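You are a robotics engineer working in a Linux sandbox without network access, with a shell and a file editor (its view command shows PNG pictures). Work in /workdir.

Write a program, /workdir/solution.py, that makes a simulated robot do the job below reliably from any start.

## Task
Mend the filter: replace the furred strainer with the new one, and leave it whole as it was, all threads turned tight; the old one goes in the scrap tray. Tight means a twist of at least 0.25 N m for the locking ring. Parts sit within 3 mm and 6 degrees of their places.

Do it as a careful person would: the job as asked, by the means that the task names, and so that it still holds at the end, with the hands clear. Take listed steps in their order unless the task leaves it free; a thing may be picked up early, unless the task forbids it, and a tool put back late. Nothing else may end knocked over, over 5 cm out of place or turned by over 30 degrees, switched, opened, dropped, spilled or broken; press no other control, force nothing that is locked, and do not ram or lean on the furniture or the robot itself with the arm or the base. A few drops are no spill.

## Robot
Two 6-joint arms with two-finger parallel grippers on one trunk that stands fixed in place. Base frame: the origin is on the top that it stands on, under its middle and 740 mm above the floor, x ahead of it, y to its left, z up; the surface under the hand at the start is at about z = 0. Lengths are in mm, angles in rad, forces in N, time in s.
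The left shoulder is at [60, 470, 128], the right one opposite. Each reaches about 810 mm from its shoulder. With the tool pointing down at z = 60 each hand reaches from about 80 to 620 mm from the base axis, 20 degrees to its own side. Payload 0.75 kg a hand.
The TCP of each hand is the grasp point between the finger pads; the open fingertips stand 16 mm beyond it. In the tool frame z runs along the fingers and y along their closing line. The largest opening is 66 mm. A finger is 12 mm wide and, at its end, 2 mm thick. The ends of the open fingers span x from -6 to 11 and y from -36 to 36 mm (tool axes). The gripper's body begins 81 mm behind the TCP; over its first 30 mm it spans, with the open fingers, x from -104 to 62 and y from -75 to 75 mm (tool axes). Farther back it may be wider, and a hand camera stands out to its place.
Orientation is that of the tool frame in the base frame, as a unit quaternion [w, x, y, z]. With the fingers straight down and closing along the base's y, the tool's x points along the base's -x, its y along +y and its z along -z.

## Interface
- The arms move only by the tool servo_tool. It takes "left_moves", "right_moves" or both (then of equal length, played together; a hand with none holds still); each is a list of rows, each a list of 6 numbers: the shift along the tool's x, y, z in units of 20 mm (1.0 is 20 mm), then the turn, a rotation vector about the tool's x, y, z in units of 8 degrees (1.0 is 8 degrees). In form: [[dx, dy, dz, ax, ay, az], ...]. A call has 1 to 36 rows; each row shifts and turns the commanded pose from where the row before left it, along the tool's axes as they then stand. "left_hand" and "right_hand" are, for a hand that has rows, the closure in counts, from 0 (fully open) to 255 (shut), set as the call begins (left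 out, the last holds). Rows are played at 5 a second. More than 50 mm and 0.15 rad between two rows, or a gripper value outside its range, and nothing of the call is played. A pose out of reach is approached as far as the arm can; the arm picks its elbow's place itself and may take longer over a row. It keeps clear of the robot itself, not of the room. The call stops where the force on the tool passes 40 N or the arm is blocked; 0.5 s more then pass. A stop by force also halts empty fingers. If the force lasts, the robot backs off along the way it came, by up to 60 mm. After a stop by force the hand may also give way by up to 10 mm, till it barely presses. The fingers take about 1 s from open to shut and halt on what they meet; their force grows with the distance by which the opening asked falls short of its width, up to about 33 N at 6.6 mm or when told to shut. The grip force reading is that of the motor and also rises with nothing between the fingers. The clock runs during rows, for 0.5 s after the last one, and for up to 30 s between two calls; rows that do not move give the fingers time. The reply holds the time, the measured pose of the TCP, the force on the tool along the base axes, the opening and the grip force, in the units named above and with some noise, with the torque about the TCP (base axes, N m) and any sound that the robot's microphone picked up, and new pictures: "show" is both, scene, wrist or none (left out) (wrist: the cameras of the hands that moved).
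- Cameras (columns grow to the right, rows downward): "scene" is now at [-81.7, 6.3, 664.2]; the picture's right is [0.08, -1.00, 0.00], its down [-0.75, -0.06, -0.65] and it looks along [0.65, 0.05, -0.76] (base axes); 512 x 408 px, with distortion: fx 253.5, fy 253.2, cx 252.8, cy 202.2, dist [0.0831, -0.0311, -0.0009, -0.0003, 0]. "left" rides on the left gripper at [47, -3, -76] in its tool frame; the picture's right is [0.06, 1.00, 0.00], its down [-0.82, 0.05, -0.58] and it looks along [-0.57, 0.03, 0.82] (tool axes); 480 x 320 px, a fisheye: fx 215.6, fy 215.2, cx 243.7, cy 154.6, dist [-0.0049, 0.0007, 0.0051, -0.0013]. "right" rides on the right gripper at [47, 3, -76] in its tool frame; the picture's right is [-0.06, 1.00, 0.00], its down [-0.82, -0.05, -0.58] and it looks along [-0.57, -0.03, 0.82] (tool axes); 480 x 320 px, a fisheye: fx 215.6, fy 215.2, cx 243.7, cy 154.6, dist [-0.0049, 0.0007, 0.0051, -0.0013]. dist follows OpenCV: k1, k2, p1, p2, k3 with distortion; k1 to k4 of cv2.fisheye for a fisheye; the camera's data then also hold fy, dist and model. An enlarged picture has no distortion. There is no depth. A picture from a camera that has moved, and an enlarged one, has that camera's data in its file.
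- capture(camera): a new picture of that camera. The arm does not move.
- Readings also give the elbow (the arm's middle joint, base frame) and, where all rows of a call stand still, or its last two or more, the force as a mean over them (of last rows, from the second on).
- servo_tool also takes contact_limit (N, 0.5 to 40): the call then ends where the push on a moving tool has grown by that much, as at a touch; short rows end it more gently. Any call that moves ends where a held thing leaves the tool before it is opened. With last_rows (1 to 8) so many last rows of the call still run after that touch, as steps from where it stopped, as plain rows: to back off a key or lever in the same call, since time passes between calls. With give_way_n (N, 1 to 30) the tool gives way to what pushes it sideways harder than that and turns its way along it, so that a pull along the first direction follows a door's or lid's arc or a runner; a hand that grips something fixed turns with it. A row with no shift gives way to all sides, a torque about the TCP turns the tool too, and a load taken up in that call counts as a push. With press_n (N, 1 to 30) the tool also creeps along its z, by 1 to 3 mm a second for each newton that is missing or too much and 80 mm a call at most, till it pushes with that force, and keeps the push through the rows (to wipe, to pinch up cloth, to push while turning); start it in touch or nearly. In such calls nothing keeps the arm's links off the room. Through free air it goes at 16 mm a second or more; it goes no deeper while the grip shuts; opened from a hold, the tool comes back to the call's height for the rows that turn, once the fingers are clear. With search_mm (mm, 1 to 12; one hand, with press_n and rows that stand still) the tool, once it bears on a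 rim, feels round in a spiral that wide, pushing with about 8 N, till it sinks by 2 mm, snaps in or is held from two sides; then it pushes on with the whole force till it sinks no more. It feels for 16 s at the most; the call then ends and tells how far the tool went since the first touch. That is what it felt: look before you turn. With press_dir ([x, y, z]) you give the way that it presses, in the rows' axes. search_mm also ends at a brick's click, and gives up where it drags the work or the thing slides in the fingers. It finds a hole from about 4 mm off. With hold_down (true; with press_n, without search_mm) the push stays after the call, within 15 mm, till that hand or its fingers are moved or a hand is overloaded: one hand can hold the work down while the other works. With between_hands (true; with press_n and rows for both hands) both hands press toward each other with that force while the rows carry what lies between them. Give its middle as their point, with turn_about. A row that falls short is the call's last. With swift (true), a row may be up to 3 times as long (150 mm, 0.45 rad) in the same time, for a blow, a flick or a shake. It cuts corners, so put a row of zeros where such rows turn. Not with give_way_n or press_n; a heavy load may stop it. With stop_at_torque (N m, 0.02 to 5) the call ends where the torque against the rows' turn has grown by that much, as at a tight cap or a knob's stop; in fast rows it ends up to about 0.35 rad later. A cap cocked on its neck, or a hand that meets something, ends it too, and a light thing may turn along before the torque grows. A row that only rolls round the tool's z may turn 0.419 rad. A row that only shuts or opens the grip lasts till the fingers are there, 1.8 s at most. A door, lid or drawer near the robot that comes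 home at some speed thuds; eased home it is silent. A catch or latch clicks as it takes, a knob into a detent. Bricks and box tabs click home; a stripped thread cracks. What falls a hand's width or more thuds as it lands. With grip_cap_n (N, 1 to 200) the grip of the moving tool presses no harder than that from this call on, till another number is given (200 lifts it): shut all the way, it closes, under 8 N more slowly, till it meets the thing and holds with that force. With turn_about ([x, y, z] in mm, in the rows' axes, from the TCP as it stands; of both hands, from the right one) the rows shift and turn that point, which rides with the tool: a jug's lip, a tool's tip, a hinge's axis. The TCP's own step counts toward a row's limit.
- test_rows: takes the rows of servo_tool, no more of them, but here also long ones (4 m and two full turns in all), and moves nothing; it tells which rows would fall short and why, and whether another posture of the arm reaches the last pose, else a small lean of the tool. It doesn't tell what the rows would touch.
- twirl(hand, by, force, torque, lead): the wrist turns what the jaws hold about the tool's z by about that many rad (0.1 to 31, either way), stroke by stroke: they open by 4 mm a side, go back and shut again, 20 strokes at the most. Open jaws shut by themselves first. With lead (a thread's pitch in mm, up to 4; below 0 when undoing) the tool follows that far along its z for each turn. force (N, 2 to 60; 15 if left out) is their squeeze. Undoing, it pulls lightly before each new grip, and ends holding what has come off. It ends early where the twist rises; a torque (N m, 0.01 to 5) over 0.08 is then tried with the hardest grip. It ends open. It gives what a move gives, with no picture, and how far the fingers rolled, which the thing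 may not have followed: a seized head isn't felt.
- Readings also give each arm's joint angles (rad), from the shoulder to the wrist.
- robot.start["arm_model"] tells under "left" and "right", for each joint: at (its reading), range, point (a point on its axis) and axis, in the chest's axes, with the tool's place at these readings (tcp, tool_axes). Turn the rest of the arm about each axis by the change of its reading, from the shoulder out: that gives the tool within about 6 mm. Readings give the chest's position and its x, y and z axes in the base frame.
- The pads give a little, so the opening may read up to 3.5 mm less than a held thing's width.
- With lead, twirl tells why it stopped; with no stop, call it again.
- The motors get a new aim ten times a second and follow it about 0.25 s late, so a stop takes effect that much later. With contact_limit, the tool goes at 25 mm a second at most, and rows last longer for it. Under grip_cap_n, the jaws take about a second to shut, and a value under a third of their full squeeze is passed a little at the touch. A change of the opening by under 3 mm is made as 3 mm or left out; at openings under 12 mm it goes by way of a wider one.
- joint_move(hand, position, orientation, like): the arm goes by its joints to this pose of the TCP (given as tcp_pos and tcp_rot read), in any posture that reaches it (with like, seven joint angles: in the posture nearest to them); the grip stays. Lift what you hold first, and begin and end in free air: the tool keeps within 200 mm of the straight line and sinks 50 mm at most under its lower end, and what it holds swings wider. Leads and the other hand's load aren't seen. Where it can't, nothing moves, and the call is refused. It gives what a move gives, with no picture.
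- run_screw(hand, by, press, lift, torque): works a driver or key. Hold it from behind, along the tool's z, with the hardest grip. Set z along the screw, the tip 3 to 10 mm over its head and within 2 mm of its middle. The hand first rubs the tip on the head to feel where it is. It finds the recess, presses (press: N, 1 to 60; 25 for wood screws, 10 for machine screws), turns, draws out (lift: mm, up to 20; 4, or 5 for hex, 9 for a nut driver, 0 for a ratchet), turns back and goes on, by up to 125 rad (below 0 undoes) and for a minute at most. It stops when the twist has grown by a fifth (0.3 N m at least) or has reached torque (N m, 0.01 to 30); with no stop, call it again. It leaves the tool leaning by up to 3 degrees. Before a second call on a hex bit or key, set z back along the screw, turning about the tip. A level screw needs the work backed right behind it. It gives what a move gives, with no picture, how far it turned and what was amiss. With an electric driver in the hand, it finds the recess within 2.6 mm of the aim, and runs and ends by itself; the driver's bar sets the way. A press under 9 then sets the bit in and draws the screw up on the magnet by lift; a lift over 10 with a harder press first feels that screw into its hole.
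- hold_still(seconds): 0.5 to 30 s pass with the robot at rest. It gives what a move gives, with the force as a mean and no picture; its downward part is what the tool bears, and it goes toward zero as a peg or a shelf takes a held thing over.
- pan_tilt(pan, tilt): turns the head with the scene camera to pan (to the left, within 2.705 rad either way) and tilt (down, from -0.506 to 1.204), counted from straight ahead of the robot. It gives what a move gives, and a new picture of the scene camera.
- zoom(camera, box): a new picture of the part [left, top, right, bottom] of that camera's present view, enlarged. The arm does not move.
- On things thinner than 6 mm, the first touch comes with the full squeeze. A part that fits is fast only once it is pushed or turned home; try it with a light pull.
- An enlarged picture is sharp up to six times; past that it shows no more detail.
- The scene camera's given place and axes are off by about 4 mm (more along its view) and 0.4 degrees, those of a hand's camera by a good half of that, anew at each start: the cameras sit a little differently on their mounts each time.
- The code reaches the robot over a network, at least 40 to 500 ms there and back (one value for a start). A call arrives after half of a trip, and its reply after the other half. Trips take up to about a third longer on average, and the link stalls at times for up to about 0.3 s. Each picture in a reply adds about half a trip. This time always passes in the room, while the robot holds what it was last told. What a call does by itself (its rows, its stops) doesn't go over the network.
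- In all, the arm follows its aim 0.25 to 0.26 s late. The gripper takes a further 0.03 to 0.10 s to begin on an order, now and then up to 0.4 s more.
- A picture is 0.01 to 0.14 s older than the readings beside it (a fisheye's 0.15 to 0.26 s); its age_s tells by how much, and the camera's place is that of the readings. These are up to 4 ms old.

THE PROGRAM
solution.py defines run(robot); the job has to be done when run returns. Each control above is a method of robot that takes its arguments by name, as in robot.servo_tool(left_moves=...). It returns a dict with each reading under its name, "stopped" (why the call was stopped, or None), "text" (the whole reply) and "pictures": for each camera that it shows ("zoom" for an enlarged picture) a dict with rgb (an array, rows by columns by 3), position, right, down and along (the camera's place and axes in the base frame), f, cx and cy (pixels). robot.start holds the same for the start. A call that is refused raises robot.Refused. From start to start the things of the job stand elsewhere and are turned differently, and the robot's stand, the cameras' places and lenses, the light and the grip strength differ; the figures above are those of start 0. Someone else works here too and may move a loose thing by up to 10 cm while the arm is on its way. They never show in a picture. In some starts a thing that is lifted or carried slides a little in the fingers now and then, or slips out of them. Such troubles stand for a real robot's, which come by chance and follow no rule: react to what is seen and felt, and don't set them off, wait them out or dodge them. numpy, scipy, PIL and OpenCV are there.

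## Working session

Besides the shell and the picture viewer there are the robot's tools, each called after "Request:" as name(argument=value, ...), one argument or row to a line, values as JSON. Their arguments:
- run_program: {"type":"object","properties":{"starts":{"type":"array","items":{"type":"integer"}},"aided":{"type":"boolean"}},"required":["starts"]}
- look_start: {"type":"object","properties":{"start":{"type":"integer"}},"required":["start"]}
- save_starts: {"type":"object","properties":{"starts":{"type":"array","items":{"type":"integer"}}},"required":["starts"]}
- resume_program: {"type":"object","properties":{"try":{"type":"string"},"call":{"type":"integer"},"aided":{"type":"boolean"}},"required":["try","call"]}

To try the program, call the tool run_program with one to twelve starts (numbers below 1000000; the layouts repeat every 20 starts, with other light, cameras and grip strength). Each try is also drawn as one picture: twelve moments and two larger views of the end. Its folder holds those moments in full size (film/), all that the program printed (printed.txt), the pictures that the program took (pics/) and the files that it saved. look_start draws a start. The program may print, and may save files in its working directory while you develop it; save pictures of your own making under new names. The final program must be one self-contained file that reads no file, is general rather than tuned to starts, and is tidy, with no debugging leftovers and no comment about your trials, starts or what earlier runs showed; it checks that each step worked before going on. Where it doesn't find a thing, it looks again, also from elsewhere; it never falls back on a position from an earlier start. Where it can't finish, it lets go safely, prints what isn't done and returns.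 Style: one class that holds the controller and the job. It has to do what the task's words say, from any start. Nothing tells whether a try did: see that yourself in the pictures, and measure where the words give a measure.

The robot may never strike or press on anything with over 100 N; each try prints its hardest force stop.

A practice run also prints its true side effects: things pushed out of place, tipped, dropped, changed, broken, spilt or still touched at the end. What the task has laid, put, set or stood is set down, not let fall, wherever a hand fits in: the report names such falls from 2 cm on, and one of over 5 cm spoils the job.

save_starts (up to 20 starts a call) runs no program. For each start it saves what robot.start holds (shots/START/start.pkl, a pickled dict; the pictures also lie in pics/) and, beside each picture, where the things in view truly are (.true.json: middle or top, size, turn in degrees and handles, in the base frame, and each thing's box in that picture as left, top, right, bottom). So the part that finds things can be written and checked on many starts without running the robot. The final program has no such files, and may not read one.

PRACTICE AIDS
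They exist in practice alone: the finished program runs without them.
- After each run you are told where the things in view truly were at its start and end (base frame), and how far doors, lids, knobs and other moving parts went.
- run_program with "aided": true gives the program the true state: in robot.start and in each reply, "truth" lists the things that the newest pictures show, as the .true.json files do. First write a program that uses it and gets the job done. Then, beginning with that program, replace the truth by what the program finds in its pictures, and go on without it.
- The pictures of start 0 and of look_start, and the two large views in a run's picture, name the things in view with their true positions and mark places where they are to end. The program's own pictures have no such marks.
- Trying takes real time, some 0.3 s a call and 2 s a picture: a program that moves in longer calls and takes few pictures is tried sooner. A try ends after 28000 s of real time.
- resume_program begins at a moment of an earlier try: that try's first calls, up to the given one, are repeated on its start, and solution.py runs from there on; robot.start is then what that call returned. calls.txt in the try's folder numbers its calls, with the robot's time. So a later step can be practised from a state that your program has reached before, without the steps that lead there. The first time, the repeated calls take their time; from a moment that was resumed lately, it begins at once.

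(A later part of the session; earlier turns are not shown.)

View /workdir/runs/048_start98/film.png

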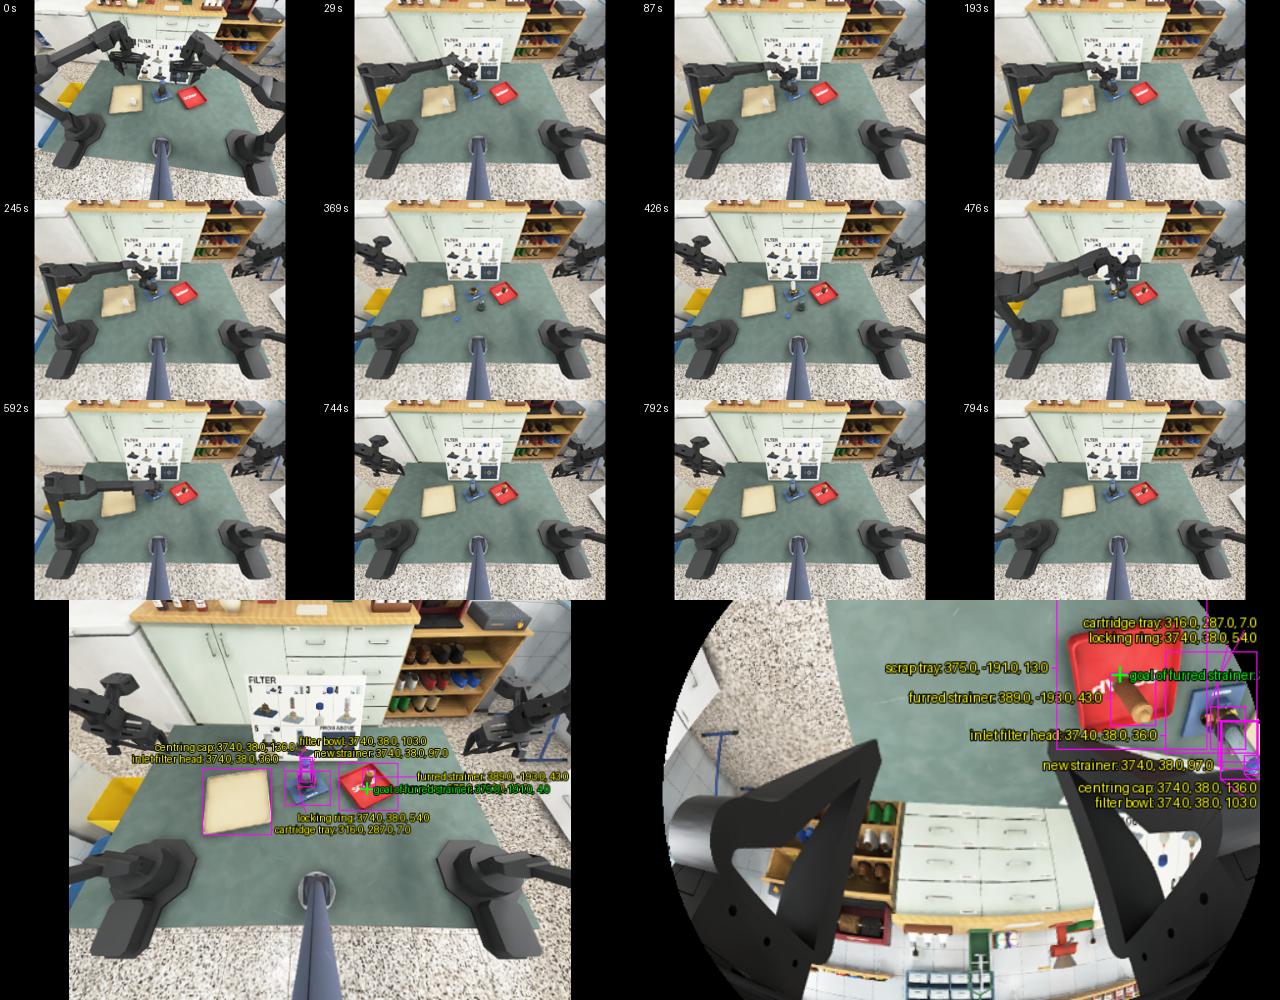

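```bash
cd /workdir && awk '$2>300 && $2<400' runs/048_start98/calls.txt | tr '\n' ';' ; echo; grep -n pan_tilt runs/048_start98/calls.txt runs/048_start100/calls.txt; ls runs/048_start98/pics | tr '\n' ' ' | cut -c1-3000; echo; cat runs/048_start98/pics/$(ls runs/048_start98/pics | grep json | sed -n 50p)
```

```text
196 300.8 s servo_tool;197 300.9 s zoom;198 303.3 s servo_tool;199 303.4 s zoom;200 305.1 s servo_tool;201 305.1 s zoom;202 306.8 s servo_tool;203 306.9 s zoom;204 308.3 s servo_tool;205 309.1 s servo_tool;206 309.9 s servo_tool;207 310.8 s servo_tool;208 311.6 s servo_tool;209 312.4 s servo_tool;210 313.1 s servo_tool;211 314.1 s servo_tool;212 314.9 s servo_tool;213 315.7 s servo_tool;214 317.3 s servo_tool;215 318.5 s servo_tool;216 318.5 s zoom;217 324.0 s servo_tool;218 325.4 s servo_tool;219 325.5 s zoom;220 330.4 s servo_tool;221 330.4 s zoom;222 331.7 s servo_tool;223 331.8 s zoom;224 332.0 s test_rows;225 333.8 s servo_tool;226 333.9 s zoom;227 334.8 s servo_tool;228 334.8 s zoom;229 336.1 s servo_tool;230 336.2 s zoom;231 337.1 s servo_tool;232 337.8 s servo_tool;233 338.6 s servo_tool;234 339.4 s servo_tool;235 340.8 s servo_tool;236 341.6 s servo_tool;237 342.3 s servo_tool;238 343.1 s servo_tool;239 343.9 s servo_tool;240 345.3 s servo_tool;241 345.4 s zoom;242 347.8 s servo_tool;243 347.9 s zoom;244 349.3 s servo_tool;245 349.4 s zoom;246 349.6 s capture;247 350.5 s zoom;248 351.3 s servo_tool;249 351.4 s zoom;250 352.6 s servo_tool;251 352.7 s zoom;252 354.2 s servo_tool;253 354.9 s servo_tool;254 355.7 s servo_tool;255 356.6 s servo_tool;256 357.4 s servo_tool;257 358.2 s servo_tool;258 359.0 s servo_tool;259 359.7 s servo_tool;260 360.8 s servo_tool;261 361.6 s servo_tool;262 362.9 s servo_tool;263 364.5 s servo_tool;264 364.6 s zoom;265 368.9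 s servo_tool;266 369.1 s test_rows;267 372.3 s servo_tool;268 372.3 s zoom;269 373.2 s servo_tool;270 373.3 s zoom;271 374.8 s servo_tool;272 374.9 s zoom;273 375.8 s servo_tool;274 376.5 s servo_tool;275 377.9 s servo_tool;276 378.7 s servo_tool;277 379.5 s servo_tool;278 380.3 s servo_tool;279 381.0 s servo_tool;280 383.2 s servo_tool;281 383.3 s zoom;282 385.2 s servo_tool;283 385.3 s zoom;284 386.8 s servo_tool;285 386.9 s zoom;286 387.9 s servo_tool;287 388.0 s zoom;288 388.2 s zoom;289 389.2 s servo_tool;290 390.0 s servo_tool;291 390.8 s servo_tool;292 391.6 s servo_tool;293 392.5 s servo_tool;294 393.3 s servo_tool;295 394.1 s servo_tool;296 394.8 s servo_tool;297 395.6 s servo_tool;298 396.4 s servo_tool;299 397.2 s servo_tool;300 398.0 s servo_tool;301 398.8 s servo_tool;302 399.6 s servo_tool;
runs/048_start98/calls.txt:7:7 13.7 s pan_tilt
runs/048_start98/calls.txt:110:110 216.2 s pan_tilt
runs/048_start98/calls.txt:323:323 422.9 s pan_tilt
runs/048_start98/calls.txt:583:583 744.0 s pan_tilt
runs/048_start98/calls.txt:620:620 791.6 s pan_tilt
runs/048_start100/calls.txt:7:7 14.0 s pan_tilt
runs/048_start100/calls.txt:119:119 227.0 s pan_tilt
runs/048_start100/calls.txt:569:569 752.0 s pan_tilt
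000_left.json 000_left.png 000_right.json 000_right.png 000_scene.json 000_scene.png 009_scene.json 009_scene.png 010_scene.json 010_scene.png 011_zoom.json 011_zoom.png 012_scene.json 012_scene.png 013_zoom.json 013_zoom.png 014_scene.json 014_scene.png 015_zoom.json 015_zoom.png 017_zoom.json 017_zoom.png 020_zoom.json 020_zoom.png 022_zoom.json 022_zoom.png 024_zoom.json 024_zoom.png 028_zoom.json 028_zoom.png 031_zoom.json 031_zoom.png 033_zoom.json 033_zoom.png 038_zoom.json 038_zoom.png 046_zoom.json 046_zoom.png 054_zoom.json 054_zoom.png 062_zoom.json 062_zoom.png 070_zoom.json 070_zoom.png 078_zoom.json 078_zoom.png 086_zoom.json 086_zoom.png 093_zoom.json 093_zoom.png 101_zoom.json 101_zoom.png 108_zoom.json 108_zoom.png 117_zoom.json 117_zoom.png 136_scene.json 136_scene.png 137_scene.json 137_scene.png 138_zoom.json 138_zoom.png 139_scene.json 139_scene.png 140_zoom.json 140_zoom.png 141_scene.json 141_scene.png 142_zoom.json 142_zoom.png 144_zoom.json 144_zoom.png 147_zoom.json 147_zoom.png 150_zoom.json 150_zoom.png 152_zoom.json 152_zoom.png 156_zoom.json 156_zoom.png 172_zoom.json 172_zoom.png 173_zoom.json 173_zoom.png 177_zoom.json 177_zoom.png 179_zoom.json 179_zoom.png 181_zoom.json 181_zoom.png 189_zoom.json 189_zoom.png 191_zoom.json 191_zoom.png 194_zoom.json 194_zoom.png 196_zoom.json 196_zoom.png 211_zoom.json 211_zoom.png 214_zoom.json 214_zoom.png 216_zoom.json 216_zoom.png 218_zoom.json 218_zoom.png 228_zoom.json 228_zoom.png 231_zoom.json 231_zoom.png 233_zoom.json 233_zoom.png 235_zoom.json 235_zoom.png 248_zoom.json 248_zoom.png 252_zoom.json 252_zoom.png 254_zoom.json 254_zoom.png 256_zoom.json 256_zoom.png 259_zoom.json 259_zoom.png 261_zoom.json 261_zoom.png 263_zoom.json 263_zoom.png 275_zoom.json 275_zoom.png 277_zoom.json 277_zoom.png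 279_zoom.json 279_zoom.png 280_scene.json 280_scene.png 281_zoom.json 281_zoom.png 283_zoom.json 283_zoom.png 285_zoom.json 285_zoom.png 298_zoom.json 298_zoom.png 303_zoom.json 303_zoom.png 305_zoom.json 305_zoom.png 307_zoom.json 307_zoom.png 316_zoom.json 316_zoom.png 318_zoom.json 318_zoom.png 320_zoom.json 320_zoom.png 322_zoom.json 322_zoom.png 323_zoom.json 323_zoom.png 346_zoom.json 346_zoom.png 347_zoom.json 347_zoom.png 351_zoom.json 351_zoom.png 353_zoom.json 353_zoom.png 360_scene.json 360_scene.png 361_scene.json 361_scene.png 362_zoom.json 362_zoom.png 363_zoom.json 363_zoom.png 364_zoom.json 364_zoom.png 365_scene.json 365_scene.png 366_zoom.json 366_zoom.png 367_scene.json 367_scene.png 368_zoom.json 368_zoom.png 369_scene.json 369_scene.png 370_zoom.json 370_zoom.png 371_scene.json 371_scene.png 372_zoom.json 372_zoom.png 375_zoom.json 375_zoom.png 377_zoom.json 377_zoom.png 379_zoom.json 379_zoom.png 390_zoom.json 390_zoom.png 392_zoom.json 392_zoom.png 394_zoom.json 394_zoom.png 397_zoom.json 397_zoom.png 398_zoom.json 398_zoom.png 411_zoom.json 411_zoom.png 412_zoom.json 412_zoom.png 415_zoom.json 415_zoom.png 417_zoom.json 417_zoom.png 419_zoom.json 419_zoom.

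{"position": [219.0, 41.0, 183.8], "right": [0.926, 0.3776, -0.0066], "down": [0.2161, -0.5156, 0.8291], "along": [0.3097, -0.7691, -0.5592], "f": 560.0, "cx": 238.6, "cy": 517.1, "age_s": 0.158}
```

```bash
cd /workdir && cat dev/dbg2.py
```

```text
import pickle, os, time, traceback, builtins
np.set_printoptions(precision=2, suppress=True, linewidth=200)
TN = {'filter': 'inlet filter head', 'bowl': 'filter bowl', 'cap': 'centring cap', 'old strainer': 'furred strainer', 'ring': 'locking ring'}
LOG = open('log.txt', 'w')
def log(*a): builtins.print(*a, file=LOG, flush=True)
def print(*a): log(*a); builtins.print(*a, flush=True)
PKEYS = ('rgb', 'position', 'right', 'down', 'along', 'f', 'cx', 'cy', 'fy', 'dist', 'model', 'cast')
class D(FilterChange):
    ncall = 0; npic = 0; ncheck = 0; truth = {}; skip_stock = False
    def debug(self, *a, picture=None):
        tag = ''
        if picture is not None:
            I = cv2.resize(picture['rgb'][:, :, ::-1], None, fx=1.5, fy=1.5, interpolation=cv2.INTER_CUBIC)
            for m, t, _ in sorted(picture.get('marks', []), key=lambda m: -m[2])[:1]:
                for q in t: cv2.circle(I, tuple(int(x) for x in (q * 1.5 + .25).round()), 2, (0, 255, 0), -1)
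                for q in m: cv2.circle(I, tuple(int(x) for x in (q * 1.5 + .25).round()), 1, (0, 0, 255), -1)
            os.makedirs('dbg', exist_ok=True); self.npic += 1
            tag = 'dbg/%03d_%d.jpg' % (self.ncall, self.npic); cv2.imwrite(tag, I, [1, 88])
        log('[%d]' % self.ncall, *[round(float(x), 2) if isinstance(x, (float, np.floating)) else x for x in a], tag)
    def debug_fit(self, camera, shape, fit, picture):
        k = [1, 1, 1, 57, 57, 57]
        self.debug('sight', camera, shape[0].tint, fit.change * k, np.sqrt(np.diag(fit.covariance)) * k, fit.share, 'n', len(picture.get('marks', [])), picture=picture)
    def sight(self, camera, guesses, shape, prior, *a, **k):
        keep = dict(camera=camera, pose=guesses[0], guesses=guesses, cam=self.camera(camera), shape=[tuple(p) for p in shape], prior=prior, a=a, k=k)
        r = super().sight(camera, guesses, shape, prior, *a, **k)
        pic = {x: v for x, v in self.lastzoom.items() if x in PKEYS}
        os.makedirs('sights', exist_ok=True)
        pickle.dump(dict(keep, picture=pic, result=tuple(r)[1:], truth=dict(self.truth), blocked=np.packbits(self.blocked(camera, pic, not k.get('is_load'))) if camera in HANDS else None), open('sights/%03d.pkl' % self.ncall, 'wb'))
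        return r
    def inspect_load(self, hand):
        g = self.guide[hand]; super().inspect_load(hand); d = gap(g, self.guide[hand])
        hold = moved(inverse(self.guide[hand]), GRIP_POINT); log('      hold', hold)
        if np.linalg.norm(d[:3]) > 6: print('[%d] load %s moved' % (self.ncall, self.held[hand]), d * [1, 1, 1, 57, 57, 57], 'hold', hold)
    def debug_head(self, hand):
        t = self.truth.get(TN['filter'])
        e = (self.head()[:2] - t['centre'][:2], round((np.degrees(self.belief[-1]) - t['yaw'] + 90) % 180 - 90, 1)) if t else ''
        log('      head', self.head()[:2], 'yaw %.1f' % np.degrees(self.belief[-1]), 'err', *e, 'off', self.belief[SLOT[hand]] * 1e3)
    def debug_part(self, name, pose):
        t = self.truth.get(TN.get(name, name)); e = ()
        if t:
            h = t['size'][2] / 2; e = ('err', moved(pose, UP * h) - t['centre'], 'true tilt', t['tilt'])
        log('      part', name, pose[:3, 3], 'tilt', np.degrees(pose[:2, 2]), *e)
    def debug_stroke(self, hand):
        t = self.truth.get(TN['ring']); u = self.truth.get(TN['filter'])
        log('[%d] stroke' % self.ncall, 'ring %.1f' % self.ring_height, 'p', self.point(hand) - self.ring_place(), 'F', self.force(hand), 'tw %.2f' % self.twist(hand), self.reading[hand + '_opening'],
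              *(('T ring', t['yaw'], t['foot_top_z'][0], 'head', u['centre'][:2], u['yaw']) if t and u else ()))
    def call(self, name, **k):
        r = super().call(name, **k); self.ncall += 1
        if name == 'zoom': self.lastzoom = dict(r['pictures']['zoom'], cast=self.cast[k['camera']])
        for t in r.get('truth') or []: self.truth[t['name']] = t
        if r.get('stopped'): print('[%d] STOPPED' % self.ncall, name, r['stopped'])
        extra = [l for l in r['text'].split('\n') if l and not l.startswith(('clock', 'left', 'right', 'chest', 'head pan', 'taken')) and 'f, cx and cy' not in l and 'stops so far' not in l]
        if extra: print('[%d] TEXT' % self.ncall, name, str(extra)[:150])
        return r
    def checkpoint(self, label):
        name = 'c%d' % self.ncheck; self.ncheck += 1
        pickle.dump({k: v for k, v in self.__dict__.items() if k not in ('robot', 'lastzoom', 'troubles', 'debug')}, open(name + '.pkl', 'wb'))
        log('CHECKPOINT', name, 'call', self.ncall, 'clock', self.reading.get('clock'), 'real %.0f' % (time.time() - T0), '=====', label)
        if LAST and label == LAST: raise SystemExit
    @classmethod
    def restore(cls, robot, path):
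        s = cls.__new__(cls); s.__dict__.update(pickle.load(open('/workdir/runs/' + path + '.pkl', 'rb'))); s.robot = robot; s.troubles = (RuntimeError, ValueError, robot.Refused)
        s.skip_stock = True
        if not hasattr(s, 'cast'): s.cast = {c: colour_cast(p) for c, p in s.lens.items()}
        return s
    @classmethod
    def fresh(cls, robot):
        s = cls(robot); s.truth = {t['name']: t for t in robot.start.get('truth', [])}
        return s
    def take_stock(self):
        if self.skip_stock: self.skip_stock = False; return
        self.checkpoint('stock'); super().take_stock(); log('STOCK', self.stack, self.places, self.held)
    def unscrew(self): self.checkpoint('unscrew'); super().unscrew()
    def remove(self, name): self.checkpoint('remove ' + name); super().remove(name)
    def install(self, name): self.checkpoint('install ' + name); super().install(name)
    def tighten(self): self.checkpoint('tighten'); super().tighten()
    def tightening_stroke(self, hand, angle, end, twists):
        r = super().tightening_stroke(hand, angle, end, twists)
        if at_stop(twists): print('last twists', np.array(twists[-4:]), 'excess', excess(twists)[-2:])
        return r
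T0 = time.time()
def run(robot):
    d = D.restore(robot, FROM) if FROM else D.fresh(robot)
    try: d.run()
    except SystemExit: pass
```

```bash
cd /workdir && sed -n 72,111p runs/048_start98/calls.txt | tr '\n' ';'; echo; echo; sed -n 82,120p runs/048_start100/calls.txt | tr '\n' ';'; echo; echo; sed -n 72,125p runs/048_start99/calls.txt | tr '\n' ';'; echo; grep -n -B22 -A6 STOPPED runs/041_start63/log.txt | cut -c1-220
```

```text
72 139.9 s servo_tool;73 145.3 s servo_tool;74 145.3 s zoom;75 146.9 s servo_tool;76 152.5 s servo_tool;77 153.3 s servo_tool;78 154.3 s servo_tool;79 159.7 s servo_tool;80 159.7 s zoom;81 161.5 s servo_tool;82 167.2 s servo_tool;83 167.9 s servo_tool;84 168.9 s servo_tool;85 174.6 s servo_tool;86 174.6 s zoom;87 176.4 s servo_tool;88 177.2 s servo_tool;89 182.8 s servo_tool;90 183.6 s servo_tool;91 184.4 s servo_tool;92 185.4 s servo_tool;93 191.0 s servo_tool;94 191.1 s zoom;95 191.9 s servo_tool;96 193.4 s servo_tool;97 194.2 s servo_tool;98 199.6 s servo_tool;99 200.4 s servo_tool;100 201.2 s servo_tool;101 202.0 s servo_tool;102 202.8 s servo_tool;103 203.9 s servo_tool;104 204.7 s servo_tool;105 205.6 s servo_tool;106 212.7 s servo_tool;107 213.5 s servo_tool;108 214.3 s servo_tool;109 215.1 s servo_tool;110 216.2 s pan_tilt;111 216.3 s capture;

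82 159.7 s servo_tool;83 160.7 s servo_tool;84 166.2 s servo_tool;85 166.3 s zoom;86 168.1 s servo_tool;87 173.5 s servo_tool;88 174.3 s servo_tool;89 175.4 s servo_tool;90 181.1 s servo_tool;91 181.2 s zoom;92 182.8 s servo_tool;93 183.6 s servo_tool;94 189.3 s servo_tool;95 190.3 s servo_tool;96 191.1 s servo_tool;97 192.1 s servo_tool;98 197.7 s servo_tool;99 197.9 s zoom;100 198.8 s servo_tool;101 199.6 s servo_tool;102 200.4 s servo_tool;103 201.2 s servo_tool;104 202.7 s servo_tool;105 203.5 s servo_tool;106 209.2 s servo_tool;107 210.0 s servo_tool;108 210.8 s servo_tool;109 211.7 s servo_tool;110 212.5 s servo_tool;111 213.3 s servo_tool;112 214.1 s servo_tool;113 214.9 s servo_tool;114 215.9 s servo_tool;115 223.5 s servo_tool;116 224.3 s servo_tool;117 225.1 s servo_tool;118 225.9 s servo_tool;119 227.0 s pan_tilt;120 227.2 s capture;

72 123.2 s servo_tool;73 128.8 s servo_tool;74 129.6 s servo_tool;75 130.6 s servo_tool;76 136.0 s servo_tool;77 136.1 s zoom;78 137.7 s servo_tool;79 143.7 s servo_tool;80 144.4 s servo_tool;81 145.4 s servo_tool;82 150.8 s servo_tool;83 150.9 s zoom;84 152.5 s servo_tool;85 158.1 s servo_tool;86 158.9 s servo_tool;87 159.9 s servo_tool;88 165.5 s servo_tool;89 165.6 s zoom;90 167.2 s servo_tool;91 172.8 s servo_tool;92 173.6 s servo_tool;93 174.6 s servo_tool;94 180.2 s servo_tool;95 180.3 s zoom;96 181.9 s servo_tool;97 182.7 s servo_tool;98 188.3 s servo_tool;99 189.1 s servo_tool;100 189.9 s servo_tool;101 190.8 s servo_tool;102 196.5 s servo_tool;103 196.5 s zoom;104 197.4 s servo_tool;105 198.2 s servo_tool;106 199.7 s servo_tool;107 200.5 s servo_tool;108 206.3 s servo_tool;109 207.0 s servo_tool;110 207.8 s servo_tool;111 208.6 s servo_tool;112 209.4 s servo_tool;113 210.2 s servo_tool;114 211.0 s servo_tool;115 211.8 s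 servo_tool;116 212.6 s servo_tool;117 213.6 s servo_tool;118 214.9 s servo_tool;119 218.2 s servo_tool;120 218.2 s zoom;121 218.4 s zoom;122 218.6 s test_rows;123 220.8 s servo_tool;124 220.8 s zoom;125 221.7 s servo_tool;
67-      head [403.59  55.55] yaw 56.1 err off [ -9.85   1.97  -9.96  29.7  -13.6   40.15]
68-[86] settle 0 [-0.98 -0.36  0.16] 
69-[88] stroke ring 49.6 p [ 0.6   0.78 -0.15] F [-2.   5.4  0.2] tw -0.08 56.9
70-[92] sight left blue [ 0.   -0.01  0.05 -0.01 -0.03  0.08] [0.14 0.11 0.21 0.12 0.14 0.19] 0.97 n 1 dbg/092_19.jpg
71-[92]   surprise 0.05 
72-      head [403.59  55.47] yaw 56.2 err off [ -9.94   2.22 -10.05  30.3  -13.6   40.02]
73-[92] settle 0 [-0.08 -0.29  0.57] 
74-[94] stroke ring 50.2 p [-0.19  1.35 -1.08] F [-3.   6.8  0. ] tw -0.08 57.1
75-[98] sight left blue [ 0.37  0.36  0.12 -0.01 -0.05 -0.02] [0.15 0.11 0.22 0.12 0.14 0.19] 0.99 n 1 dbg/098_20.jpg
76-[98]   surprise 0.26 
77-      head [403.47  55.72] yaw 56.2 err off [ -9.85   2.77 -10.34  31.23 -13.81  39.97]
78-[99] settle 1 [ 0.48  0.2  -0.44] 
79-[101] rise 0.13 [ -2.1   1.3 -10.2] 
80-[102] stroke ring 50.7 p [-2.53  5.3  -0.7 ] F [-6.  10.7 -1.5] tw -0.11 56.5
81-[103] rise -0.32 [  1.5   1.6 -11.2] 
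82-[107] sight left blue [ 2.8   3.67 -0.17  0.06 -0.05 -1.22] [0.2  0.17 0.27 0.13 0.15 0.33] 0.88 n 1 dbg/107_21.jpg
83-[107]   surprise 16.7 
84-      head [402.14  58.81] yaw 55.1 err off [ -8.52   3.45 -11.78  32.22 -15.5   41.3 ]
85-[108] settle 1 [ 0.91  0.63 -1.09] 
86-[110] rise -0.04 [  1.4  -3.5 -10.2] 
87-[111] stroke ring 51.0 p [-0.17  1.64  5.88] F [-3.7  6.2  1.1] tw -0.08 57.2
88-[112] rise 11.53 [-0.1 -0.5 -2. ] 
89:[113] STOPPED servo_tool stopped in row 1 (left hand): the force on the tool passed its limit at 40 N (the readings are from after the stop); the commanded pose is now the measured one
90-[113] TEXT servo_tool ['stopped in row 1 (left hand): the force on the tool passed its limit at 40 N (the readings are from after the stop); the commanded pose is now the m
91-Trouble: stopped in row 1 (left hand): the force on the tool passed its limit at 40 N (the readings are from after the stop); the commanded pose is now the measured one.
92-CHECKPOINT c2 call 113 clock 248.4 real 743 ===== stock
93-[122] sight scene blue [-0.81 -2.33 -3.7   0.22 -0.08 -3.6 ] [0.59 0.69 1.22 0.28 0.23 0.19] 0.92 n 1 dbg/122_22.jpg
94-      part filter [391.52  68.06  -3.7 ] tilt [ 0.13 -0.19]
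95-[124] sight scene red [-8.58 -3.61 -6.68  0.32  0.06  4.58] [0.34 0.61 0.93 0.27 0.25 0.16] 0.82 n 1 dbg/124_23.jpg
```

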